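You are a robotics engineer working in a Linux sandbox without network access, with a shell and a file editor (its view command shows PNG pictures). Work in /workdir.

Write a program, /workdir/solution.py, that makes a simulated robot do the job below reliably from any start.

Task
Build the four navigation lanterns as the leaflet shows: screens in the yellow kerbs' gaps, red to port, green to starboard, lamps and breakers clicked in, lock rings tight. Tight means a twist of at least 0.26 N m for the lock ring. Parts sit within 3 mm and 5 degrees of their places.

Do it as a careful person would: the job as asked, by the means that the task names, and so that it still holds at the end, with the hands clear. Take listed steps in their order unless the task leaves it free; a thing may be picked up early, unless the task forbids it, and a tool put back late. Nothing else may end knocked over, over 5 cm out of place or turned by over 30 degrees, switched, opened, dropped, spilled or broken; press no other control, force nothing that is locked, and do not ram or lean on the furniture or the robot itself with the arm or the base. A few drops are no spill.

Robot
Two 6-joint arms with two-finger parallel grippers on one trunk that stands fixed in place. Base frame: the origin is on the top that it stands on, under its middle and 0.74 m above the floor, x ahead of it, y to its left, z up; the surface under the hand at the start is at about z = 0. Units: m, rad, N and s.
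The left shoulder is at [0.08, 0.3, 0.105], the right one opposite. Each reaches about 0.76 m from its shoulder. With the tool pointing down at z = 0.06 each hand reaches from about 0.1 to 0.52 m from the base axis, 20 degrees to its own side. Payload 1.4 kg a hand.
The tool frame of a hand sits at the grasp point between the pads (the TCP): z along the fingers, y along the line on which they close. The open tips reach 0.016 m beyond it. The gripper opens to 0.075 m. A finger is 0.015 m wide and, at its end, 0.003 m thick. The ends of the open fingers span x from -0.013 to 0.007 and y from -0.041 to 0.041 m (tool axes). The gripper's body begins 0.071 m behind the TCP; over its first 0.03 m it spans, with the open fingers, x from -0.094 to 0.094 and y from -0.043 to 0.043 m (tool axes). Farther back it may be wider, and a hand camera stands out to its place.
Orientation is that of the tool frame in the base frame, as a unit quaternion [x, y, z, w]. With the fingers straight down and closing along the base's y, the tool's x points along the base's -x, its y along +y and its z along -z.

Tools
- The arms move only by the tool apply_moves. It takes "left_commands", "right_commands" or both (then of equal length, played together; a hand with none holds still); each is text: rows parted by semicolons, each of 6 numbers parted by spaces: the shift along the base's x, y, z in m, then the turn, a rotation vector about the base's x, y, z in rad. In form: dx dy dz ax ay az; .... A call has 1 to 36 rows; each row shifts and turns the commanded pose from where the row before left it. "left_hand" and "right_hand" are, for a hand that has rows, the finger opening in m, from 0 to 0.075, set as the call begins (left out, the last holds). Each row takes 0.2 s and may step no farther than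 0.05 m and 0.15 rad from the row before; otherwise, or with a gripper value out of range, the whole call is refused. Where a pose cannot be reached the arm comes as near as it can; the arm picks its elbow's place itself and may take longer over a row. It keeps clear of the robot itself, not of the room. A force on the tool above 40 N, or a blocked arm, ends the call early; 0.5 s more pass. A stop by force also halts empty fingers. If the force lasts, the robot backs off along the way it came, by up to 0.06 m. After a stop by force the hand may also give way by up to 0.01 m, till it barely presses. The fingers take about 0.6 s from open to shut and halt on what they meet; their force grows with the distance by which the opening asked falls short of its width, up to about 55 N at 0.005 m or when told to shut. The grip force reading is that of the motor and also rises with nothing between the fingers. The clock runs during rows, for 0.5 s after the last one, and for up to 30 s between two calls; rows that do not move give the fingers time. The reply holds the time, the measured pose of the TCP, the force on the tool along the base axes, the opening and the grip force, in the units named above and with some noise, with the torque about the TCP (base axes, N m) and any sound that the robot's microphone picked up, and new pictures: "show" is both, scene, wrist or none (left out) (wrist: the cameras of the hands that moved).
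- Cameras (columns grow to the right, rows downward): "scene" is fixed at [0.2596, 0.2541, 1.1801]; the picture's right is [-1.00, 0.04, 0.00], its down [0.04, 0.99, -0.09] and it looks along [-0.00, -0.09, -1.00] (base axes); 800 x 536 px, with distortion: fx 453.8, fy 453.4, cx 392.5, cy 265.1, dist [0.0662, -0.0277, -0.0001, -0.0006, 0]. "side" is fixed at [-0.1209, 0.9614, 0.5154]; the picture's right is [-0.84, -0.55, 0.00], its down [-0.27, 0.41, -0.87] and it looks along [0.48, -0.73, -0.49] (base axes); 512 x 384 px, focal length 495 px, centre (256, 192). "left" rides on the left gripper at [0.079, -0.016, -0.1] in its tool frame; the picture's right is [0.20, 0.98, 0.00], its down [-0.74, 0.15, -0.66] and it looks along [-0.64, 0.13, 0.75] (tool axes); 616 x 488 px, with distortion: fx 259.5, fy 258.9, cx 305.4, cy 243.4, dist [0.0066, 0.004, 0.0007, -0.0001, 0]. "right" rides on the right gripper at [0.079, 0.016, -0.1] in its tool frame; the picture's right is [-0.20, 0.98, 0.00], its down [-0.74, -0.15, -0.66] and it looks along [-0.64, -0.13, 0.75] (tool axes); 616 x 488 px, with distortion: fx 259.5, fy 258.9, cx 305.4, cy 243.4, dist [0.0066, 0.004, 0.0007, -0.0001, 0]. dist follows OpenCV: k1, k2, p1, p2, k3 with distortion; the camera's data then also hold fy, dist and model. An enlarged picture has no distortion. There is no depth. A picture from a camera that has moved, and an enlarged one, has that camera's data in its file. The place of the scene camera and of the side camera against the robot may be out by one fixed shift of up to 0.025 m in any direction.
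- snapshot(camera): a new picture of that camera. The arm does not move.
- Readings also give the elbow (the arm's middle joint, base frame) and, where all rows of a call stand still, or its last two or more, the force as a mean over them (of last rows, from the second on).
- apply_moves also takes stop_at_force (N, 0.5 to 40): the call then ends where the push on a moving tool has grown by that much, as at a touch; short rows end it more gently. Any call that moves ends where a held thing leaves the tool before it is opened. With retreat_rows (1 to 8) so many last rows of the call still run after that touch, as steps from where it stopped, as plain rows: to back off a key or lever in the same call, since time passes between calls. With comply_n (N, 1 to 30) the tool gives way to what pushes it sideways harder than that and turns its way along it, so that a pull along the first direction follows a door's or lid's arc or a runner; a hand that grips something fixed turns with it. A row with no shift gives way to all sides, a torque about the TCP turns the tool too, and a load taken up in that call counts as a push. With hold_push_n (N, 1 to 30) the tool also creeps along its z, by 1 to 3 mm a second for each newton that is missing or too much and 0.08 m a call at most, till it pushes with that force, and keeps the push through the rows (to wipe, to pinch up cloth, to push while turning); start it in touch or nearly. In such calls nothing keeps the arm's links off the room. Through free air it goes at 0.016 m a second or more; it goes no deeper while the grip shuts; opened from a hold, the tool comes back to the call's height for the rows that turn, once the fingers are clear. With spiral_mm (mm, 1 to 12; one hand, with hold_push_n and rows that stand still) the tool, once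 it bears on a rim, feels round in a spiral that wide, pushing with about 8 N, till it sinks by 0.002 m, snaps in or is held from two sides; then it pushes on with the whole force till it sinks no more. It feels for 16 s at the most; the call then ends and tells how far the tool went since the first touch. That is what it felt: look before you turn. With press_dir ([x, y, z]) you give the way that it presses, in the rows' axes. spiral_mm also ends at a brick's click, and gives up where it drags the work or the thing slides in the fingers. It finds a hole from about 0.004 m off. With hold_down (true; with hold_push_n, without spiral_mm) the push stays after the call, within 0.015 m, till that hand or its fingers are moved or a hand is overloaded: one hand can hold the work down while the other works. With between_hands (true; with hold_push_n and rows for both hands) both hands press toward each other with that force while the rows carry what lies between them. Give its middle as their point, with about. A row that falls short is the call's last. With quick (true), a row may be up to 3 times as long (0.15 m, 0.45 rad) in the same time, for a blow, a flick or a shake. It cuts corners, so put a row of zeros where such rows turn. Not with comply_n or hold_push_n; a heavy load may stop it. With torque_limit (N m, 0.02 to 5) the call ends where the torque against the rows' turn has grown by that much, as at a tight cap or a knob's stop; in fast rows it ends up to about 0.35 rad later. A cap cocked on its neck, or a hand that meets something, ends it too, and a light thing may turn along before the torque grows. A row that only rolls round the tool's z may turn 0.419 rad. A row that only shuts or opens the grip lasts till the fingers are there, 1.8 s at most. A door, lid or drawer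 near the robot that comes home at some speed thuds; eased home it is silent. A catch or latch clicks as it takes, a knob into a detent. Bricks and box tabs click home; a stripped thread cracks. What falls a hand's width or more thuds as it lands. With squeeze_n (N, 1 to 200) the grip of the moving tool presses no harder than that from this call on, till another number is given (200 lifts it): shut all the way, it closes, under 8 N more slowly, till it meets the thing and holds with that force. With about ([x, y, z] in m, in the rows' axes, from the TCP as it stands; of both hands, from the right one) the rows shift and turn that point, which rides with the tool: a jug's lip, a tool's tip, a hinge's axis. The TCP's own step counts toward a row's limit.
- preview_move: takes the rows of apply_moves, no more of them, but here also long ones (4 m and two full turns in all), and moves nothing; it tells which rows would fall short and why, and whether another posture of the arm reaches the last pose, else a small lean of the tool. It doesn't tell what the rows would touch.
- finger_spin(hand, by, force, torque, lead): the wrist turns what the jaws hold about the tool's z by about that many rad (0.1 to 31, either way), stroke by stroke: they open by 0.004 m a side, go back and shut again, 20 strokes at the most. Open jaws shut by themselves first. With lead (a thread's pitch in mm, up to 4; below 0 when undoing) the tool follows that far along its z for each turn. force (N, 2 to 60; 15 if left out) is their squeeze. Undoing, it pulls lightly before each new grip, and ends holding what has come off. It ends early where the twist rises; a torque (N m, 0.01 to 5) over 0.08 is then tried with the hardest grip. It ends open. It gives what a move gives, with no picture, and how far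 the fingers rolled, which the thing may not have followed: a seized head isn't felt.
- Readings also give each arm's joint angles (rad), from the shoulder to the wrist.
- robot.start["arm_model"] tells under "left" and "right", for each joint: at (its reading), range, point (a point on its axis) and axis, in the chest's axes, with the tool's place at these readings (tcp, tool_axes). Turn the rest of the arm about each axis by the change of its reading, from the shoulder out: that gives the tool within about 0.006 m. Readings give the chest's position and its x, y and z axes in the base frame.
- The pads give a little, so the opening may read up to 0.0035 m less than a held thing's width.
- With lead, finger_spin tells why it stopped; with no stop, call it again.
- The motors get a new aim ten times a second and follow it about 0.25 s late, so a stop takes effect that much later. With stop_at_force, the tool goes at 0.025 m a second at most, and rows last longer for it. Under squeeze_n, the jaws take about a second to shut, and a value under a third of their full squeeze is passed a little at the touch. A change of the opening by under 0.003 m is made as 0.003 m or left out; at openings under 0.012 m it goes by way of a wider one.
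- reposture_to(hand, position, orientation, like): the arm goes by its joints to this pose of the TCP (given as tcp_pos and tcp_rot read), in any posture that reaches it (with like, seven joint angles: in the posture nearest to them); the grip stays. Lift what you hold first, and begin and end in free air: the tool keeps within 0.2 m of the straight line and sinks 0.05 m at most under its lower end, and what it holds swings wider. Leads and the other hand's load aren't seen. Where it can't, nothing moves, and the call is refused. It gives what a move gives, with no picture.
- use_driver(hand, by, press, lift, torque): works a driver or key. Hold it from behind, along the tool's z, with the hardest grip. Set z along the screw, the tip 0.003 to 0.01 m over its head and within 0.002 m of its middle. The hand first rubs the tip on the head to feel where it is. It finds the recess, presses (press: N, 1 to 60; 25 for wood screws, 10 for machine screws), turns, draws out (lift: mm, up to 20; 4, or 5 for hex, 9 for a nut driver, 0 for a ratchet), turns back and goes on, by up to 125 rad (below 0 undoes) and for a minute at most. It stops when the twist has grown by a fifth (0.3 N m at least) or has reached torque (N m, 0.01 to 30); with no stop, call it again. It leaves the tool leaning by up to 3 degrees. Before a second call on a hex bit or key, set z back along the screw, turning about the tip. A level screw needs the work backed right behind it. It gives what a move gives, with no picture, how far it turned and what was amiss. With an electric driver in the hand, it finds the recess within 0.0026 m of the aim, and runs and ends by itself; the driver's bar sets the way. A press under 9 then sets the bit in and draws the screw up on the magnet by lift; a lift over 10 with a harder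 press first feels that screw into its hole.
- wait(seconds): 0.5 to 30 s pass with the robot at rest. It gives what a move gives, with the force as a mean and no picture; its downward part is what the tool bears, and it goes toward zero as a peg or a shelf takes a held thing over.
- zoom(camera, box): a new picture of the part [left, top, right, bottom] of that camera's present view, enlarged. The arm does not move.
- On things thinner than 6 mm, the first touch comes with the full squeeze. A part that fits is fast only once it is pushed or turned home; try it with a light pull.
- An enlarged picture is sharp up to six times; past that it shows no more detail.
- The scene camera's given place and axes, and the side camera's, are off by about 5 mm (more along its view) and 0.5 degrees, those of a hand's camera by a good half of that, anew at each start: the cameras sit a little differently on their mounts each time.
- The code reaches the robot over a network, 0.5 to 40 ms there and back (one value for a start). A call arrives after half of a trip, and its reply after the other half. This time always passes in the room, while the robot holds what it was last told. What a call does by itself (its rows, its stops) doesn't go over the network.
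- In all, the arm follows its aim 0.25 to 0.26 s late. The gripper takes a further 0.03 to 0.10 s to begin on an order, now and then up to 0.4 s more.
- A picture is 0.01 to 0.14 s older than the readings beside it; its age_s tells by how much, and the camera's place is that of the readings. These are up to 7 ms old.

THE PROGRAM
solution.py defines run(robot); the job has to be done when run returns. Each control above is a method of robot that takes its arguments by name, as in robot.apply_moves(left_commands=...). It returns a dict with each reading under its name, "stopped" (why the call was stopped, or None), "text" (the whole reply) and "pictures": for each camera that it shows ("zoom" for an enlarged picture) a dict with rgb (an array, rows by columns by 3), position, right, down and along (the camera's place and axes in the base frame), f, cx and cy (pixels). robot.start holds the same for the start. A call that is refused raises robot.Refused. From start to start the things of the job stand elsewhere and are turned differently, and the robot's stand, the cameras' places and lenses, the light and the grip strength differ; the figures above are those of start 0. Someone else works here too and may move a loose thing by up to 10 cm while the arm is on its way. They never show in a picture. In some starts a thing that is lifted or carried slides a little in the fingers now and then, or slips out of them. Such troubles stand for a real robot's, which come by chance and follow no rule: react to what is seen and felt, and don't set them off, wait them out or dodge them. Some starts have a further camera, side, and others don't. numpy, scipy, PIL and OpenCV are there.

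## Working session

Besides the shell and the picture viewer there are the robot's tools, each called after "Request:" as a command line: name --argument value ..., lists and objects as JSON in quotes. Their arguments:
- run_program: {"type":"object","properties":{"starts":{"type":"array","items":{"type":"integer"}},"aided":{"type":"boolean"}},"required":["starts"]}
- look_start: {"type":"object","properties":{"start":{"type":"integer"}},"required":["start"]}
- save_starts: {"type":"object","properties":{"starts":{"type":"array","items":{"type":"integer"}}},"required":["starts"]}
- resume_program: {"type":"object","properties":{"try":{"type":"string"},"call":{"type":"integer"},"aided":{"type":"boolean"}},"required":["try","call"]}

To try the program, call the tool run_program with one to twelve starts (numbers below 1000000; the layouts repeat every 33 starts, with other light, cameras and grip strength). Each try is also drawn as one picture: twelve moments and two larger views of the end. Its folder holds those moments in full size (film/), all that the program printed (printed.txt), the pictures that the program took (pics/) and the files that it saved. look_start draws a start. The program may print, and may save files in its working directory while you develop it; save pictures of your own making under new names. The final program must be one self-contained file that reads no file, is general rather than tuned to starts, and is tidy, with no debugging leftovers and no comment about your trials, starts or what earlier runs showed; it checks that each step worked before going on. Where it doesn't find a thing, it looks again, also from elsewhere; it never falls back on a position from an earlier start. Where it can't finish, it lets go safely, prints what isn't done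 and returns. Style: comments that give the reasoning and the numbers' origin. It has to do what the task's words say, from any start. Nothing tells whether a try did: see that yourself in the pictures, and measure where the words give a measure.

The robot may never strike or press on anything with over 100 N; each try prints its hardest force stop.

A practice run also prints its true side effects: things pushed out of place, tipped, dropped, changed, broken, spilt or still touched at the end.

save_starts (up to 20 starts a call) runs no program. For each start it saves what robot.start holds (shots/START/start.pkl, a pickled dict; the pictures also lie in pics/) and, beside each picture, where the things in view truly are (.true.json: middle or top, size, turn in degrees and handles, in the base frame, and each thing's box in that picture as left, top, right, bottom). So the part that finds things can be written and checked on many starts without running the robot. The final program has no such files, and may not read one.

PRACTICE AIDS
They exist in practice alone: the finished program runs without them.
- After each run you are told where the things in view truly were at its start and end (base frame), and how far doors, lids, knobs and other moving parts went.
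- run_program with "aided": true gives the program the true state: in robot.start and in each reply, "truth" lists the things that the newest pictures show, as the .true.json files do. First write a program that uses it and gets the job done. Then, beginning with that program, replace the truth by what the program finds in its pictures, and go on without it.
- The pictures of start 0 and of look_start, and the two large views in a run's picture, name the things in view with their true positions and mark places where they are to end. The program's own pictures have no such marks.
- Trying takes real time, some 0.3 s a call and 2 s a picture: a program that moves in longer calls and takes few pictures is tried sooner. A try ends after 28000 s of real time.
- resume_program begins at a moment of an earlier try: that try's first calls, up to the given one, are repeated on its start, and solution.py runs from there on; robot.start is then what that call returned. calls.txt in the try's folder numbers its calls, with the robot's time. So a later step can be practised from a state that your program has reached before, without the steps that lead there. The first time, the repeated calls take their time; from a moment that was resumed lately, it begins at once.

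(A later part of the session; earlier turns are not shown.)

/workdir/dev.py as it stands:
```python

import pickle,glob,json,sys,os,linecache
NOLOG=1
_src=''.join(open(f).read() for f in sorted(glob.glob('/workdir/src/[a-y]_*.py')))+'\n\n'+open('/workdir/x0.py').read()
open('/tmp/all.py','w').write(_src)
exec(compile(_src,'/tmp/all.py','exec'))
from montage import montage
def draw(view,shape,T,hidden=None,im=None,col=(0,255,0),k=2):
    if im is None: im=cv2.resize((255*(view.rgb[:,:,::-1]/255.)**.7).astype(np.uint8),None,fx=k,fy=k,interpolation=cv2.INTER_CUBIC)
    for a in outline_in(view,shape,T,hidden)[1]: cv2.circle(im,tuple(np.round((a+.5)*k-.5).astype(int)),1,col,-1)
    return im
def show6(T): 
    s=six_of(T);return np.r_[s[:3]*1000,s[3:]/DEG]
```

View /tmp/m.png

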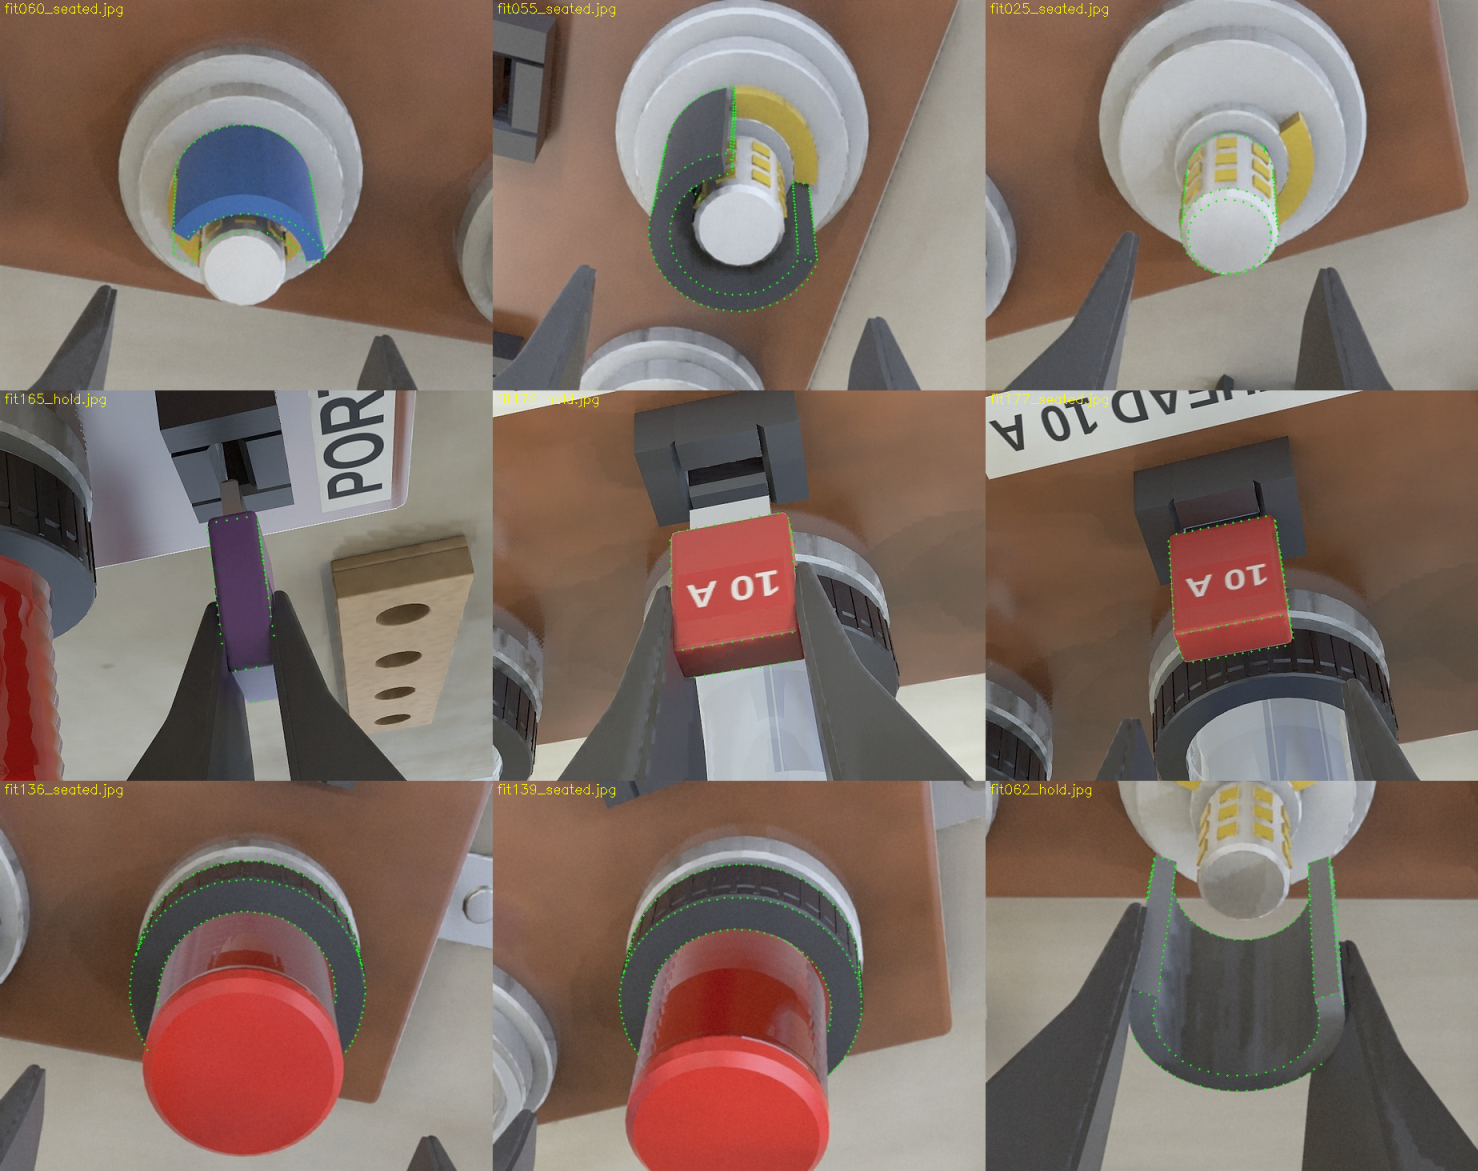

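```bash
cd /workdir && ls && wc -l src/*.py solution.py && ls runs | tail -20
```

```text
ba.py
barfit.py
bars.pkl
build.py
common.py
dev.py
ed.py
errm.py
exp.py
fake.py
kin.py
lib0.py
montage.py
pics
runs
shots
solution.py
src
start0
t1.py
t10.py
t11.py
t12.py
t13.py
t14.py
t15.py
t16.py
t17.py
t18.py
t19.py
t2.py
t20.py
t21.py
t3.py
t4.py
t5.py
t6.py
t7.py
t8.py
t9.py
tmp
x0.py
x1.py
x2.py
x3.py
x4.py
   192 src/a_base.py
   335 src/b_vision.py
   126 src/c_models.py
   270 src/d_arm.py
   311 src/e_plan.py
   198 src/f_bench.py
   329 src/g_survey.py
   169 src/h_hands.py
   280 src/i_job.py
  2256 solution.py
  4466 total
012_start4
012_start5
012_start6
012_start7
012_start8
012_start9
013_start12
013_start13
013_start14
013_start15
013_start16
013_start17
013_start18
013_start19
013_start20
013_start21
013_start22
013_start23
014_start0
015_start0
```

```bash
cd /workdir && cat src/a_base.py src/d_arm.py
```

```text
"""Builds the four navigation lanterns in the leaflet's order: lamps, screens, lenses, lock rings, breakers.

The arms' readings are some millimetres and degrees off, and the fits leave under a millimetre of play. So every
pose comes from fitting a wire model to the edges in a picture: the scene camera finds the bar and the parts,
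views of the bar calibrate each arm, and before each fit the hand's camera sees the held part and its seat together.

Poses are 4 x 4 matrices, in metres. The world frame is the base frame as the scene camera sees it, with z = 0 on
the bench.
"""
import itertools

import cv2
import numpy as np
from scipy.optimize import least_squares
from scipy.spatial.transform import Rotation

MM = 1e-3
DEG = np.pi / 180
UP = np.array([0.0, 0.0, 1.0])


class Trouble(Exception):
    """A step did not work; the caller may look again and repeat it."""


class NoWay(Trouble):
    """A move was not begun."""


class Stopped(Trouble):
    """A move ended early."""


# ------------------------------------------------------------------------------------------------------- poses

def shift(x=0.0, y=0.0, z=0.0):
    T = np.eye(4)
    T[:3, 3] = x, y, z
    return T


def turn(axis, angle):
    """A turn about the x (0), y (1) or z (2) axis; an array of angles gives an array of turns."""
    T = np.zeros(np.shape(angle) + (4, 4))
    i, j = (axis + 1) % 3, (axis + 2) % 3
    T[..., axis, axis] = T[..., 3, 3] = 1
    T[..., i, i] = T[..., j, j] = np.cos(angle)
    T[..., j, i] = np.sin(angle)
    T[..., i, j] = -T[..., j, i]
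    return T


def pose_of(six):
    """The pose with a shift six[:3] and a rotation vector six[3:]."""
    T = shift(*six[:3])
    T[:3, :3] = cv2.Rodrigues(np.array(six[3:], float))[0]
    return T


def six_of(T):
    return np.r_[T[:3, 3], Rotation.from_matrix(T[:3, :3]).as_rotvec()]


def inv(T):
    return np.linalg.inv(T)


def carry(T, points):
    """Points given in the frame T, in the outer frame; an array of frames carries them once each."""
    points = np.asarray(points)
    return points @ np.swapaxes(T[..., :3, :3], -1, -2) + (T[..., None, :3, 3] if points.ndim > 1 else T[..., :3, 3])


def step_between(A, B):
    """Shift and rotation vector, along the outer axes, that take pose A to pose B."""
    return np.r_[B[:3, 3] - A[:3, 3], Rotation.from_matrix(B[:3, :3] @ A[:3, :3].T).as_rotvec()]


def stepped(T, six):
    S = pose_of(np.r_[0, 0, 0, six[3:]]) @ T
    S[..., :3, 3] = T[..., :3, 3] + six[:3]
    return S


def raised(T, height):
    return shift(z=height) @ T


def line_between(A, B, pace):
    """Poses from A (left out) to B, `pace` metres apart; a turn counts by its arc 0.15 m from the axis."""
    step = step_between(A, B)
    count = 1 + int(max(np.linalg.norm(step[:3]), 0.15 * np.linalg.norm(step[3:])) / pace)
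    return [stepped(A, step * (k + 1) / count) for k in range(count)]


def unit(v):
    return v / np.maximum(np.linalg.norm(v, axis=-1, keepdims=True), 1e-12)


def wrap(angle):
    return (angle + np.pi) % (2 * np.pi) - np.pi


def heading_of(v):
    return np.arctan2(v[..., 1], v[..., 0])


def lean_of(T):
    """The angle between a pose's z axis and the vertical."""
    return np.arccos(np.clip(T[..., 2, 2], -1, 1))


# -------------------------------------------------------------------------------------------------- kinematics
# Both arms are the same chain (lengths and limits from robot.start["arm_model"]): yaw, three parallel pitch
# joints, a sideways tilt and a roll. The TCP lies 44 mm beside the roll axis. All functions also take arrays.

FOOT = {'left': np.array([0.06, 0.3, 0.0]), 'right': np.array([0.06, -0.3, 0.0])}
SHOULDER_OUT, SHOULDER_UP = 0.02, 0.105
UPPER_ARM, FOREARM, FOREARM_BEND, WRIST_LINK = 0.264, np.hypot(0.245, 0.06), np.arctan2(0.06, 0.245), 0.074
WRIST_IN_TOOL = np.array([-0.044, 0.0, -0.1662])
JOINT_LOW = np.array([-2.58, -1.535, 0.035, -1.535, -1.535, -2.059])
JOINT_HIGH = np.array([2.58, 2.059, 3.054, 1.535, 1.535, 2.059])
DOWN = np.diag([-1.0, 1.0, -1.0, 1.0])


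def pitch_of(q):
    return q[..., 1:4].sum(axis=-1) - np.pi


def link_points(q):
    """Shoulder, elbow, wrist pitch joint and wrist centre, from the arm's foot."""
    upper, fore, pitch = q[..., 1], q[..., 1] + q[..., 2] - np.pi / 2 - FOREARM_BEND, pitch_of(q)
    out = np.stack([SHOULDER_OUT + 0 * upper, UPPER_ARM * np.sin(upper), FOREARM * np.cos(fore),
                    -WRIST_LINK * np.sin(pitch)], axis=-1).cumsum(axis=-1)
    up = np.stack([SHOULDER_UP + 0 * upper, UPPER_ARM * np.cos(upper), -FOREARM * np.sin(fore),
                   -WRIST_LINK * np.cos(pitch)], axis=-1).cumsum(axis=-1)
    return np.stack([out * np.cos(q[..., :1]), out * np.sin(q[..., :1]), up], axis=-1)


def forward(q):
    """The tool's pose from the arm's foot."""
    T = turn(2, q[..., 0]) @ turn(1, pitch_of(q)) @ turn(0, q[..., 4]) @ turn(2, q[..., 5]) @ DOWN
    T[..., :3, 3] = link_points(q)[..., 3, :] - T[..., :3, :3] @ WRIST_IN_TOOL
    return T


def arm_plane_joints(out, up, pitch):
    """The three pitch joints, elbow up, for a wrist centre at (out, up); NaN where the arm is too short."""
    out, up = out - SHOULDER_OUT + WRIST_LINK * np.sin(pitch), up - SHOULDER_UP + WRIST_LINK * np.cos(pitch)
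    span = np.hypot(out, up)
    span = np.where((span > 0.03) & (span < UPPER_ARM + FOREARM), span, np.nan)
    shoulder = np.arctan2(out, up) - np.arccos((UPPER_ARM ** 2 + span ** 2 - FOREARM ** 2) / (2 * UPPER_ARM * span))
    elbow = np.pi + FOREARM_BEND - np.arccos((UPPER_ARM ** 2 + FOREARM ** 2 - span ** 2) / (2 * UPPER_ARM * FOREARM))
    return shoulder, elbow, pitch + np.pi - shoulder - elbow


def inverse(T):
    """The joint angles for a tool pose from the arm's foot."""
    wrist = carry(T, WRIST_IN_TOOL)
    yaw = heading_of(wrist)
    M = turn(2, -yaw) @ T @ DOWN
    pitch, roll = np.arctan2(M[..., 0, 2], M[..., 2, 2]), np.arctan2(M[..., 1, 0], M[..., 1, 1])
    in_plane = arm_plane_joints(np.hypot(wrist[..., 0], wrist[..., 1]), wrist[..., 2], pitch)
    return np.stack([yaw, *in_plane, -np.arcsin(np.clip(M[..., 1, 2], -1, 1)), roll], axis=-1)


def slack_of(q):
    """How far (rad) a posture is from the nearest joint limit and from a stretched elbow; below 0 if beyond."""
    slack = np.minimum(q - JOINT_LOW, JOINT_HIGH - q).min(axis=-1)
    return np.nan_to_num(np.minimum(slack, (q[..., 2] - FOREARM_BEND - 0.3) / 3), nan=-1.0)


def sag_levers(q):
    """How far (m, level) the weight beyond each joint hangs out from it; the links sag in proportion."""
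    in_plane = q * [0, 1, 1, 1, 1, 1]
    shoulder, elbow, knuckle, _ = np.moveaxis(link_points(in_plane)[..., 0], -1, 0)
    out, aside, _ = np.moveaxis(carry(forward(in_plane), [-0.035, 0.0, -0.11]), -1, 0)
    return np.stack([0 * out, knuckle - shoulder, out - elbow, out - knuckle, -aside * np.cos(pitch_of(q)), 0 * out],
                    axis=-1)


def joint_distance(a, b):
    """A measure (rad) of how far the tool turns and travels between two postures."""
    change = b - a
    return max(np.linalg.norm([change[0], change[1:4].sum(), change[4], change[5]]), 1.5 * np.abs(change[:3]).max())


def joint_path(postures, pace):
    """Postures about `pace` apart along straight lines through the given ones."""
    legs = [np.linspace(a, b, 2 + int(joint_distance(a, b) / pace))[1:] for a, b in zip(postures, postures[1:])]
    return np.vstack([postures[0], *legs])


# ---------------------------------------------------------------------------------------------------- the arms

class Rig:
    """The robot and its latest readings."""

    def __init__(self, robot):
        self.robot, self.readings = robot, dict(robot.start)
        self.snaps = 0  # how many the microphone has heard

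    def call(self, control, **arguments):
        reply = getattr(self.robot, control)(**arguments)
        self.readings.update(reply)
        self.snaps += sum(line.count('snap') for line in reply['text'].splitlines() if line.startswith('heard'))
        if DEBUG: heard(reply)
        return reply

    def picture(self, camera, box=None):
        if box is None:
            return View(self.call('snapshot', camera=camera)['pictures'][camera], camera)
        return View(self.call('zoom', camera=camera, box=[int(round(edge)) for edge in box])['pictures']['zoom'], camera)


def zoom_box(view, points, least):
    """A box of the picture's own proportions round some points, at least 1/`least` of the picture wide."""
    pixels = view.project(points)
    low, high = pixels.min(axis=0), pixels.max(axis=0)
    size = view.size * np.clip(((high - low) / view.size).max() * 1.25, 1 / least, 1)
    corner = np.clip((low + high - size) / 2, 0, view.size - size)
    return np.r_[corner, corner + size]


FOLDED = np.array([-0.7, 2.3, 0.9, 0, 0])  # all joints but the first: the fingers 0.21 m out and 0.14 m up
UNFOLDED = np.array([0.25, 1.45, 1.15, 0, 0])  # 0.33 m out and as high, with the elbow ahead of the foot
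JOINT_STIFFNESS = np.array([80, 80, 80, 40, 40, 15])  # N m/rad, from the motors' torques against their lags


class Arm:
    """One arm with a model of how its readings err. Poses handed in and out are true poses in the world."""

    # The model: joint offsets, sag (rad a metre of lever), the foot's pose, the camera's pose about the fingertips.
    OFFSETS, SAG, STAND, CAMERA = slice(0, 6), slice(6, 12), slice(12, 18), slice(18, 24)
    USUAL = np.r_[np.zeros(6), 0, 0.04, 0.03, 0.15, 0.15, 0, np.zeros(12)]
    SPREAD = np.r_[np.array([1, 1.5, 1.5, 3, 2, 2]) * DEG, 1e-4, 0.02, 0.03, 0.06, 0.06, 1e-4,
                   [15 * MM] * 3, 0.4 * DEG, 0.4 * DEG, 1 * DEG, [0.3 * MM] * 3, [0.4 * DEG] * 3]
    TIPS = shift(z=0.016)
    ROW_SHIFT, ROW_TURN = 0.045, 0.14  # a little under what one row may step

    def __init__(self, rig, side):
        self.rig, self.side, self.other = rig, side, None
        self.errors = self.USUAL.copy()
        self.sightings = []  # read joint angles, and the camera's true pose at them
        self.rest = np.zeros(6)  # what the latest sighting adds to the model, till the arm travels on
        self.take_reading()
        self.aim = self.reading  # the commanded pose
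        self.lead = np.zeros(6)  # how far the joints' aims have to lie beyond their goals, against friction
        self.opening = FULLY_OPEN
        self.held = None  # a Hold
        self.parked = self.turned_out(0.4)
        self.shunned = []  # tool poses that the robot refused, or at which a grip failed
        self.whole_view = View(rig.readings['pictures'][side])
        self.given_mount = inv(shift(*FOOT[side]) @ self.aim) @ self.whole_view.pose
        self.mount = self.given_mount

    def turned_out(self, angle, posture=FOLDED):
        return np.r_[angle * np.sign(FOOT[self.side][1]), posture]

    def read(self, name):
        return self.rig.readings[f'{self.side}_{name}']

    def take_reading(self):
        """Notes the tool's pose from the arm's foot, as the motors tell it."""
        self.reading = shift(*(self.read('tcp_pos') - FOOT[self.side]))
        self.reading[:3, :3] = Rotation.from_quat(self.read('tcp_rot')).as_matrix()

    def joints(self):
        return inverse(self.reading)

    def stand(self, errors=None):
        return shift(*FOOT[self.side]) @ pose_of((self.errors if errors is None else errors)[self.STAND])

    def tool_at(self, q, errors=None):
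        errors = self.errors if errors is None else errors
        return self.stand(errors) @ forward(q + errors[self.OFFSETS] + errors[self.SAG] * sag_levers(q))

    def camera_in_tool(self, errors=None):
        errors = self.errors if errors is None else errors
        return self.TIPS @ pose_of(errors[self.CAMERA]) @ inv(self.TIPS) @ self.mount

    def tool(self):
        return stepped(self.tool_at(self.joints()), self.rest)

    def joints_for(self, T):
        """The readings at which the tool truly has the pose T; NaN if the arm is too short."""
        true = inverse(inv(self.stand()) @ stepped(T, -self.rest))
        q = true - self.errors[self.OFFSETS]
        for _ in range(2):
            q = true - self.errors[self.OFFSETS] - self.errors[self.SAG] * sag_levers(q)
        return q

    # ---- looking

    def look(self, points=None, most=4.0):
        """A picture from the hand: the whole view, or up to `most` times enlarged round some points."""
        box = None
        if points is not None:
            self.whole_view.pose = self.tool() @ self.camera_in_tool()
            box = zoom_box(self.whole_view, points, most)
        view = self.rig.picture(self.side, box)
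        self.reading = shift(*-FOOT[self.side]) @ view.pose @ inv(self.given_mount)  # the arm may have crept on
        view.joints = self.joints()
        view.opening = self.read('gripper_width')
        self.place_view(view)
        return view

    def place_view(self, view):
        view.tool = stepped(self.tool_at(view.joints), self.rest)
        view.pose = view.tool @ self.camera_in_tool()

    def cover_hand(self, view, with_load=True):
        for piece in finger_pieces(view.opening):
            view.cover(carry(view.tool, piece), 3)
        if self.held and with_load:
            view.cover(carry(view.tool @ self.held.pose, self.held.shape.hull), 5)

    def cover_body(self, view, q):
        """Marks the whole arm in some posture, and its foot plate, in another camera's view."""
        foot = self.stand()
        joints = [foot[:3, 3], *carry(foot, link_points(q))]
        for ends in zip(joints, joints[1:]):
            view.cover_balls(ends, 0.062)
        hand = carry(self.tool_at(q), HAND_BALLS[self.side][:, :3] + HAND_BALLS[self.side][:, 4:] * [0, self.opening, 0])
        view.cover_balls([*hand[:-4], *joints[-1] + 0.04 * np.r_[np.eye(3), -np.eye(3)]], 0.022)
        view.cover_balls(hand[-4:], 0.03)
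        view.cover_balls(carry(foot, Block(72, 200, 0, 20).hull()), 0.012)

    def find_fingertips(self, views):
        """Corrects the camera's place on the hand from pictures of the open fingers."""
        tips = OpenFingertips()
        for view in views:
            view.pose, view.covered = self.mount, np.zeros_like(view.covered)
        _, pixels = max((best_shift(view, tips, np.eye(4), 9 * MM) for view in views), key=lambda found: found[0])
        fit = fit_pose(views, tips, slid(views[0], np.eye(4), pixels, PAD, level=False), self.TIPS,
                       [5 * MM] * 3 + [0.2 * DEG] * 3, np.array([3, 2, 1, 0.5, 0.5]) * MM, expected=np.eye(4))
        if fit.support > 0.45:
            self.mount = inv(fit.pose) @ self.mount
        return fit.support > 0.45

    def learn(self, view, camera):
        """Refits the model with the camera's true pose at a picture."""
        self.sightings.append((view.joints, camera))
        ahead = shift(z=0.15)  # the bar is about this far from the camera; there the fits are good to 0.4 mm
        scale = np.r_[[0.4 * MM] * 3, [0.2 * DEG] * 3]

        def misfit(x):
            errors = self.USUAL + x * self.SPREAD
            eye = self.camera_in_tool(errors) @ ahead
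            return np.concatenate([step_between(self.tool_at(q, errors) @ eye, seen @ ahead) / scale
                                   for q, seen in self.sightings] + [x])

        x = least_squares(misfit, (self.errors - self.USUAL) / self.SPREAD, loss='soft_l1', f_scale=2, max_nfev=8).x
        self.errors = self.USUAL + x * self.SPREAD
        self.take_sighting(view, camera)

    def take_sighting(self, view, camera):
        self.rest = step_between(self.tool_at(view.joints), camera @ inv(self.camera_in_tool()))
        self.place_view(view)

    # ---- moving

    def commands(self, rows):
        return {f'{self.side}_commands': ';'.join(' '.join(f'{value:.6f}' for value in row) for row in rows)}

    def may_swing(self, goals):
        """Whether the robot, which keeps clear of itself by its own rules, would go through these postures."""
        path = joint_path([inverse(self.aim), *goals], 0.06)
        poses = forward(path[np.linspace(0, len(path) - 1, min(len(path), 37)).round().astype(int)])
        rows = [step_between(A, B) for A, B in zip(poses, poses[1:])]
        try:
            return 'fall short' not in self.rig.robot.preview_move(**self.commands(rows))['text']
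        except self.rig.robot.Refused:
            return False

    def send(self, aims, pause=0, opening=None, **options):
        """Commands a path of poses, then `pause` rows at rest. Gives the replies' text."""
        rows, text = [], ''
        for aim in aims:
            step = step_between(self.aim, aim)
            count = 1 + int(max(np.linalg.norm(step[:3]) / self.ROW_SHIFT, np.linalg.norm(step[3:]) / self.ROW_TURN))
            rows += [step / count] * count
            self.aim = aim
        rows += [np.zeros(6)] * pause
        if opening is not None:
            self.opening = options[f'{self.side}_hand'] = float(np.clip(opening, 0, FULLY_OPEN))
        for first in range(0, len(rows), 36):
            reply = self.rig.call('apply_moves', **self.commands(rows[first:first + 36]), **options)
            text += reply['text']
            self.take_reading()
            if reply['stopped'] or 'out of reach' in reply['text']:
                self.aim, self.lead = self.reading, np.zeros(6)
                raise Stopped(f'the {self.side} arm stopped: {reply["stopped"] or "out of reach"}')
        return text

    def aim_for(self, T):
        q = self.joints_for(T)
        if np.isnan(q).any():
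            raise Trouble(f'the {self.side} arm does not reach that far')
        return forward(np.clip(q + self.lead, JOINT_LOW - 0.02, JOINT_HIGH + 0.02))

    def follow(self, poses, **options):
        """One row, or more if it is far, to each pose."""
        return self.send([self.aim_for(T) for T in poses], **options)

    def swing(self, goals, **options):
        """Goes straight in the joints' space through some sets of joint angles."""
        self.rest, self.lead = np.zeros(6), np.zeros(6)
        return self.send(forward(joint_path([inverse(self.aim), *goals], 0.13)[1:]), **options)

    def settle(self, T, tolerance, tries=4):
        """Brings the tool to T in spite of friction and play, by always creeping up to it from the same side.

        That side is above, so the pitch joints lag just as they will on the way down from here.
        """
        q = self.joints_for(T)
        if np.isnan(q).any():
            raise Trouble(f'the {self.side} arm does not reach that far')
        run_up = 2 * (q - self.joints_for(raised(T, -2.5 * MM))) + np.array([0.6, 0, 0, 0, 0.7, 1.0]) * DEG
        if not self.lead.any():
            self.lead = -0.2 * DEG * np.clip(run_up / (0.5 * DEG), -1, 1)  # friction holds a joint back by 0.2 degrees
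        for _ in range(tries):
            self.send([forward(np.clip(q + self.lead + share * run_up, JOINT_LOW, JOINT_HIGH))
                       for share in (1, 1, 0.7, 0.45, 0.25, 0.1, 0, 0)])
            miss = step_between(self.tool(), T)
            if np.hypot(*miss[:2]) < tolerance and abs(miss[2]) < 2 * tolerance:
                break
            self.lead = np.clip(self.lead + 0.8 * (q - self.joints()), -1.5 * DEG, 1.5 * DEG)

    def descend(self, T):
        """Goes straight down to T, stopping on the way to learn the joints' lag. Gives the height that is left."""
        near = raised(T, 12 * MM)
        self.follow(line_between(self.tool(), near, 0.01))
        if self.height_over(near) < 10 * MM:  # friction never holds the tool that far back; something else does
            self.lead = np.clip(self.lead + self.joints_for(near) - self.joints(), -1.5 * DEG, 1.5 * DEG)
            self.follow(line_between(near, T, 4 * MM), pause=1)
        return self.height_over(T)

    def lift(self, height):
        """Goes straight up, as far as the arm can; the joints' lag changes sides, which costs about 6 mm."""
        T = self.tool()
        self.follow([P for P in line_between(T, raised(T, height + 6 * MM), 0.01) if slack_of(self.joints_for(P)) > 0])

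    def height_over(self, T):
        return self.tool()[2, 3] - T[2, 3]

    def press(self, T, forces):
        """Presses straight down from T with one force after another (N): each joint is aimed off by its share."""
        q = self.joints_for(T)
        levers = np.array([(forward(q + 1e-5 * axis) - forward(q))[2, 3] / 1e-5 for axis in np.eye(6)])
        self.send([forward(q + self.lead - force * levers / JOINT_STIFFNESS) for force in forces])

    def still_holds(self):
        """Whether the part is still between the fingers; if not, it is forgotten."""
        if self.held and self.read('gripper_width') < 0.6 * self.held.width:
            self.held = None
        return self.held is not None

    def set_fingers(self, opening, squeeze=None):
        options = {} if squeeze is None else {'squeeze_n': squeeze}
        self.send([], pause=3, opening=opening, **options)
        return self.read('gripper_width')
```

```bash
cd /workdir && cat src/e_plan.py
```

```text
# ------------------------------------------------------------------------------------------- ways to hold a part

def free_opening(width, spare=14 * MM):
    """The opening at which the fingers pass a part with room to spare."""
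    return min(width + spare, FULLY_OPEN)


def grip_table(rows):
    """Grips as an array of records, from rows of pinch, height (mm), lean (degrees), spare opening (mm) and doubt.

    A pinch is a frame on the part's underside, its y along the line on which the fingers close, and a width.
    The tool may lean about that line by any angle: over a standing part it leans little, over a lying one by about
    a right angle. Half of that serves both, and so stands a lying part up. The doubt adds to a grip's cost.
    """
    return np.rec.array([(raised(frame, height * MM) @ turn(1, -lean * DEG) @ DOWN @ shift(*-PAD), width,
                          free_opening(width, spare * MM), doubt) for (frame, width), height, lean, spare, doubt in rows],
                        dtype=[('pose', float, (4, 4)), ('width', float), ('opening', float), ('doubt', float)])


def pinch(width, heading=0.0):
    return turn(2, heading * DEG), width * MM


class Kind:
    """A kind of part: its shape, the turns that leave it looking the same, how it can rest and how it is held."""

    LEANS = (0, 6, 14, 24, 35, 45, 52, 65, 78, 90, 105, 120, 135, 155, 180, -8, -20, -33, -40, -45, -50, -60, -75, -90,
             -105, -120, -135, -155)

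    def __init__(self, name, shape, pinches, heights, symmetries, rests, squeeze, stands=(), odd=()):
        """`heights` (mm): where the pads go when the hand comes from the part's top, side and bottom."""
        self.name, self.shape, self.symmetries, self.rests, self.squeeze = name, shape, symmetries, rests, squeeze
        self.round, self.stands = len(symmetries) > 2, list(stands)
        self.grips = grip_table((one, np.interp(abs(lean), [0, 45, 90, 135, 180], heights), lean, 14, 0)
                                for one, lean in itertools.product(pinches, self.LEANS))
        # Less sure grips, for a part that is hemmed in or far off: near its ends, or with the fingers barely open.
        top = shape.height / MM - 5
        self.odd_grips = grip_table([*odd, *((one, height, lean, spare, 11 / spare) for one, height, lean, spare in
                                             itertools.product(pinches, np.linspace(min(heights) - 2, top, 4),
                                                               range(-180, 180, 5), (14, 7)))])


def resting(shape, T):
    """A shape turned by T, with its middle over the origin and its lowest point on the bench."""
    x, y, _ = carry(T, shape.middle)
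    return shift(-x, -y, -carry(T, shape.hull)[:, 2].min()) @ T


SPINS = turn(2, np.arange(0, 360, 15) * DEG)
ON_SIDE, ON_HEAD = turn(1, np.pi / 2), turn(1, np.pi)


def screen_kind(name, shape):
    """A screen is held across its outside wherever both touching lines fit on the pads, or else by its wall's top."""
    tube, pinches, by_wall = shape.solids[0], [], []
    for frame in turn(2, np.arange(0, 360, 12) * DEG):
        along, across = frame[:3, :2].T
        sides = heading_of(np.array([-across, across]))
        first, second = carry(turn(2, np.clip(sides, -tube.half, tube.half)), [tube.outer, 0, 0])
        if abs((second - first) @ along) < 5 * MM:
            pinches.append((shift(*(first + second) / 2) @ frame, (second - first) @ across))
        for side in sides[np.abs(sides) < tube.half - 30 * DEG]:
            middle = shift(*carry(turn(2, side), [tube.inner, 0, 0])) @ frame  # a flat finger bridges the wall's curve
            by_wall += [((middle @ shift(0.07 * MM * lean), 7 * MM), 31, lean, 13, 2) for lean in range(-55, 56, 5)]
    return Kind(name, shape, pinches, (24, 24, 18, 12, 12), np.array([np.eye(4), shift(z=shape.height) @ turn(0, np.pi)]),
                [resting(shape, T) for T in (np.eye(4), ON_SIDE, inv(ON_SIDE))], 15, odd=by_wall)


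LAMPS = Kind('lamp', LAMP, [pinch(18)], (28, 33, 27, 22, 22), SPINS,
             [resting(LAMP, T) for T in (ON_SIDE, np.eye(4), ON_HEAD)], 30,
             odd=[((turn(0, side * np.pi / 2), LAMP.height), 21, lean, spare, 7 / spare)  # end to end
                  for side, lean, spare in itertools.product((-1, 1), (0, 5, 10), (14, 7))])
SCREENS = [screen_kind('wide screen', WIDE_SCREEN), screen_kind('narrow screen', NARROW_SCREEN),
           screen_kind('medium screen', MEDIUM_SCREEN)]
# A lens on its side rests on its flange and its top rim, 3.8 degrees from level.
LENSES = Kind('lens', LENS, [pinch(42)], (32, 35, 27, 18, 18), SPINS,
              [resting(LENS, T) for T in (np.eye(4), turn(1, 93.8 * DEG), ON_HEAD)], 20)
RINGS = Kind('lock ring', RING, [pinch(58)], (7, 8, 7, 7, 7), SPINS,
             [resting(RING, T) for T in (np.eye(4), ON_SIDE, ON_HEAD)], 25)
BREAKERS = Kind('breaker', BREAKER, [pinch(20), pinch(8, 90)], (24, 26, 22, 18, 18), SPINS[::12],
                [resting(BREAKER, T) for T in (ON_SIDE, turn(0, np.pi / 2), ON_HEAD)], 40, stands=[shift(z=5 * MM)])


class Part:
    def __init__(self, kind, colour, pose, score=1.0):
        self.kind, self.shape, self.colour, self.pose = kind, kind.shape, colour, pose
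        self.score = score  # how sure the sighting of it was, up to 1
        self.built = False

    def middle(self):
        return carry(self.pose, self.shape.middle)

    def __str__(self):
        return f'{self.colour} {self.kind.name}'.strip()


class Hold:
    """A part in the fingers: its pose in the tool's frame, and the opening that the grip showed."""

    def __init__(self, part, pose, width):
        self.part, self.shape, self.pose, self.width = part, part.shape, pose, width


# ---------------------------------------------------------------------------------------------------- clearance

class Prism:
    """An obstacle: a box in its own frame, with its outline widened all round by a radius."""

    def __init__(self, pose, half_x, half_y, radius, bottom, top):
        self.pose, self.inverse = pose, inv(pose)
        self.half, self.radius = np.array([half_x, half_y, (top - bottom) / 2]), radius
        self.middle = np.array([0.0, 0.0, (top + bottom) / 2])

    def distance(self, P):
        beyond = np.abs(P @ self.inverse[:3, :3].T + (self.inverse[:3, 3] - self.middle)) - self.half
        aside = np.maximum(beyond[..., :2], 0)
        aside = np.hypot(aside[..., 0], aside[..., 1]) + np.minimum(beyond[..., :2].max(axis=-1), 0) - self.radius
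        above = beyond[..., 2]
        return np.hypot(np.maximum(aside, 0), np.maximum(above, 0)) + np.minimum(np.maximum(aside, above), 0)


def post(x, y, radius, top):
    return Prism(shift(x, y), 0, 0, radius, -0.05, top)


def prism_round(shape, pose):
    """The obstacle that a part makes."""
    half = np.ptp(shape.hull, axis=0) / 2
    radius = 0 if shape is BREAKER else half[:2].min()
    return Prism(pose @ shift(*shape.middle[:2]), half[0] - radius, half[1] - radius, radius, 0, shape.height)


def clearance(centres, radii, obstacles):
    """The least gap between some obstacles and each set of balls; beyond 3 cm it isn't worked out."""
    gap = np.full(len(centres), 0.03)
    if len(centres):
        anchor = centres[0]
        spread = np.linalg.norm(centres - anchor, axis=-1).max(axis=0) + radii
        for obstacle in obstacles:
            near = obstacle.distance(anchor) < spread + 0.03
            if near.any():
                gap = np.minimum(gap, (obstacle.distance(centres[:, near]) - radii[near]).min(axis=1))
    return gap


def rod(a, b, radius):
    """The obstacle that a link between two points makes."""
    along = unit(b - a)
    pose = shift(*a) @ turn(2, heading_of(along)) @ turn(1, np.arccos(along[2]))
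    return Prism(pose, 0, 0, radius, -radius, np.linalg.norm(b - a) + radius)


def body_balls(arm, q, tools, openings):
    """Centres and radii of balls that outline an arm in some postures; the last eight are its two long links."""
    hand = HAND_BALLS[arm.side]
    centres = carry(tools, hand[:, :3]) + (tools[:, None, :3, 1] * hand[:, 4:] * np.reshape(openings, (-1, 1, 1)))
    joints = carry(arm.stand(), link_points(q))
    links = [joints[:, k] + share * (joints[:, k + 1] - joints[:, k]) for k in (0, 1) for share in (0.25, 0.5, 0.75, 1)]
    return np.concatenate([centres, np.stack(links, axis=1)], axis=1), np.r_[hand[:, 3], [0.045] * len(links)]


MAST = np.array([(0, 0, 0), (-0.18, 0, 0.56)])  # it leans back from between the arms; sizes from pictures
ROBOT_MARGIN = 0.02  # the robot keeps about this far from itself, and refuses rows that would come closer


def trunk_of(arm):
    return shift(*(arm.stand()[:3, 3] + arm.other.stand()[:3, 3]) / 2 - [FOOT[arm.side][0], 0, 0])


def robot_stand(arm):
    """The mast with its foot, and the arms' foot plates."""
    trunk = trunk_of(arm)
    return [rod(*carry(trunk, MAST), 0.025), post(*trunk[:2, 3], 0.055, 0.08),
            *(Prism(one.stand(), 0.036, 0.1, 0, -0.05, 0.02) for one in (arm, arm.other))]


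def robot_gap(arm, centres, radii):
    """The gap, less the robot's margin, from an arm's balls to the stand, the parked arm and its own shoulder."""
    other, radii = arm.other, radii + ROBOT_MARGIN
    joints = [other.stand()[:3, 3], *carry(other.stand(), link_points(other.parked)), other.tool_at(other.parked)[:3, 3]]
    gap = clearance(centres, radii, robot_stand(arm) + [rod(a, b, 0.045) for a, b in zip(joints, joints[1:])])
    return np.minimum(gap, clearance(centres[:, :-8], radii[:-8], [post(*arm.stand()[:2, 3], 0.04, 0.14)]))


# ------------------------------------------------------------------------------------------------------ planning

def grip_costs(arm, tools, openings, rise, obstacles, on_bar):
    """How awkward some tool poses are for an arm that has to rise straight from them; inf where it can't."""
    lean, cost = np.pi - lean_of(tools), np.full(tools.shape[:-2], np.inf)
    fit = (lean < (40 if on_bar else 75) * DEG) & (np.abs(tools[..., 2, 1]) < np.sin(16 * DEG))
    q = arm.joints_for(tools[fit])
    slack = np.minimum(slack_of(q), slack_of(arm.joints_for(raised(tools[fit], rise))))
    reached = slack > 1.5 * DEG
    fit[fit] = reached
    centres, radii = body_balls(arm, q[reached], tools[fit], np.broadcast_to(openings, fit.shape)[fit])
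    above = centres[..., 2] - radii
    tips, rest = above[:, :16].min(axis=1), above[:, 16:].min(axis=1)  # only the fingers' ends may skim the bench
    gap = np.minimum(clearance(centres, radii, obstacles), np.minimum(rest, 3 * tips))
    too_close = np.maximum(-robot_gap(arm, centres, radii), 0)
    failures = sum((np.linalg.norm(tools[fit][:, :3, 3] - T[:3, 3], axis=1) < 0.02)
                   & ((tools[fit][:, :3, :3] * T[:3, :3]).sum(axis=(1, 2)) > 1 + 2 * np.cos(22 * DEG)) for T in arm.shunned)
    # Each term is about 1 where it begins to matter: a 45 degree lean, a 5 mm gap, 3 degrees from a limit.
    cost[fit] = np.where((gap > 2.5 * MM) & (too_close < ROBOT_MARGIN),
                         (4 if on_bar else 1) * (lean[fit] / (45 * DEG)) ** 2 + (5 * MM / np.maximum(gap, MM)) ** 2
                         + (3 * DEG / slack[reached]) ** 2 + (too_close / (5 * MM)) ** 2 + 20 * failures
                         + 8 * np.abs(tools[fit][:, 2, 1]) + 0.1 * q[reached, 5] ** 2, np.inf)
    return cost


class Place:
    """A pose for a part, the height to which it is lifted straight from there, and how the arms can hold it so."""

    def __init__(self, pose, rise, on_bar=False):
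        self.pose, self.rise, self.on_bar = pose, rise, on_bar
        self.grips = self.costs = self.tools = None  # for each arm and grip: the cost, and the best of the alike tool poses

    def rate(self, kind, grips, arms, obstacles):
        tools = (self.pose @ kind.symmetries)[None] @ grips.pose[:, None]
        costs = np.array([grip_costs(arm, tools, grips.opening[:, None], self.rise, obstacles, self.on_bar) for arm in arms])
        self.grips, self.tools = grips, tools[np.arange(len(tools)), costs.argmin(axis=-1)]
        self.costs = costs.min(axis=-1) + (4 if self.on_bar else 1) * grips.doubt
        return self


class Transfer:
    """The best way to take a part from one place to another in one grip."""

    EFFORT, PER_METRE = 6.0, 4.0  # of one more grip and of carrying, in the units of a grip's cost

    def __init__(self, start, end):
        costs = start.costs + end.costs
        self.arm, _ = best = np.unravel_index(costs.argmin(), costs.shape)
        self.start, self.end, self.grip = start, end, start.grips[best[1]]
        self.takes, self.puts = start.tools[best], end.tools[best]  # the tool's poses
        self.cost = costs.min() + self.EFFORT + self.PER_METRE * np.linalg.norm(end.pose[:3, 3] - start.pose[:3, 3])


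def cost_of(route):
    return sum(transfer.cost for transfer in route)


def cheapest_route(start, goal, relays):
    """The transfers that bring a part to its goal, by way of up to three relay places."""
    best = {place: [Transfer(start, place)] for place in [goal] + relays}
    for _ in range(3):
        reached = [place for place in relays if np.isfinite(cost_of(best[place]))]
        if reached:
            so_far = np.array([cost_of(best[place]) + place.costs.ravel() for place in reached])
            spots = np.array([place.pose[:3, 3] for place in reached])
            for place in [goal] + relays:
                carrying = Transfer.PER_METRE * np.linalg.norm(spots - place.pose[:3, 3], axis=1)
                via = reached[((so_far + place.costs.ravel()).min(axis=1) + carrying).argmin()]
                best[place] = min(best[place], best[via] + [Transfer(via, place)], key=cost_of)
    return best[goal]


def lifted_joints(q, height, most_out=1.0):
    """A posture with the wrist raised and perhaps drawn in; the hand swings outward where the wrist demands it."""
    wrist = link_points(q)[3]
    for swing, inward in itertools.product(np.arange(0, 1.6, 0.05), np.arange(0, 0.12, 0.02)):
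        out = np.clip(np.hypot(wrist[0], wrist[1]) - inward, min(0.2, np.hypot(wrist[0], wrist[1])), most_out)
        lifted = np.r_[q[0], arm_plane_joints(out, wrist[2] + height, pitch_of(q) - swing), q[4:]]
        if slack_of(lifted) > min(slack_of(q), 2 * DEG) - 1e-6:
            return lifted
    return q


def path_gap(arm, postures, obstacles):
    """The least gap along a path, less what its ends already lack; 12 mm or more counts as free."""
    q = joint_path(postures, 0.04)
    tools = arm.tool_at(q)
    centres, radii = body_balls(arm, q, tools, arm.held.width if arm.held else arm.opening)
    if arm.held:
        load = carry(tools @ arm.held.pose, arm.held.shape.hull[::2])
        centres, radii = np.concatenate([load, centres], axis=1), np.r_[np.zeros(load.shape[1]), radii]
    gap = np.concatenate([np.minimum(clearance(some, radii, obstacles), robot_gap(arm, some, radii) + 0.01)
                          for some in np.array_split(centres, 6) if len(some)])
    gap = np.minimum(gap, (centres[..., 2] - radii).min(axis=1))
    way = np.r_[0, np.linalg.norm(np.diff(centres, axis=0), axis=-1).max(axis=1).cumsum()]
    allowed = np.minimum(gap[0] - MM + 0.1 * way, gap[-1] - MM + 0.1 * (way[-1] - way))
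    return (gap + np.maximum(12 * MM - allowed, 0)).min()


def paths_to(arm, goal):
    """Ways to a posture, low ones first, so that a slip falls least; the last ones draw the hand well in."""
    start = arm.joints()
    yield [start, goal]
    for most_out, height in itertools.product((1.0, 0.28, 0.18), (0.02, 0.04, 0.07, 0.11, 0.16)):
        inner = [lifted_joints(q, height, most_out) for q in (start, goal)] if most_out < 1 else []
        yield [start, lifted_joints(start, height), *inner, lifted_joints(goal, height), goal]
    for height, lead in itertools.product((0.04, 0.1), (0, 1)):
        up, down = lifted_joints(start, height), lifted_joints(goal, height)
        yield [start, up, np.r_[up[0], down[1:]] if lead else np.r_[down[0], up[1:]], down, goal]
        yield [start, up, *[np.r_[q[0], FOLDED] for q in (up, down)][lead:], down, goal]


def free_path(arm, goal, obstacles, beyond=()):
    """Postures that lead to `goal` clear of everything. The robot also has to allow the postures `beyond` it."""
    tight = []
    for path in paths_to(arm, goal):
        gap = path_gap(arm, path, obstacles)
        if gap >= 12 * MM and arm.may_swing([*path[1:], *beyond]):
            return path[1:]
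        if 5 * MM < gap < 12 * MM:
            tight.append((gap, path[1:]))
    for _, path in sorted(tight, key=lambda one: -one[0]):
        if arm.may_swing([*path, *beyond]):
            return path
    raise NoWay(f'the {arm.side} arm has no free way there')
```

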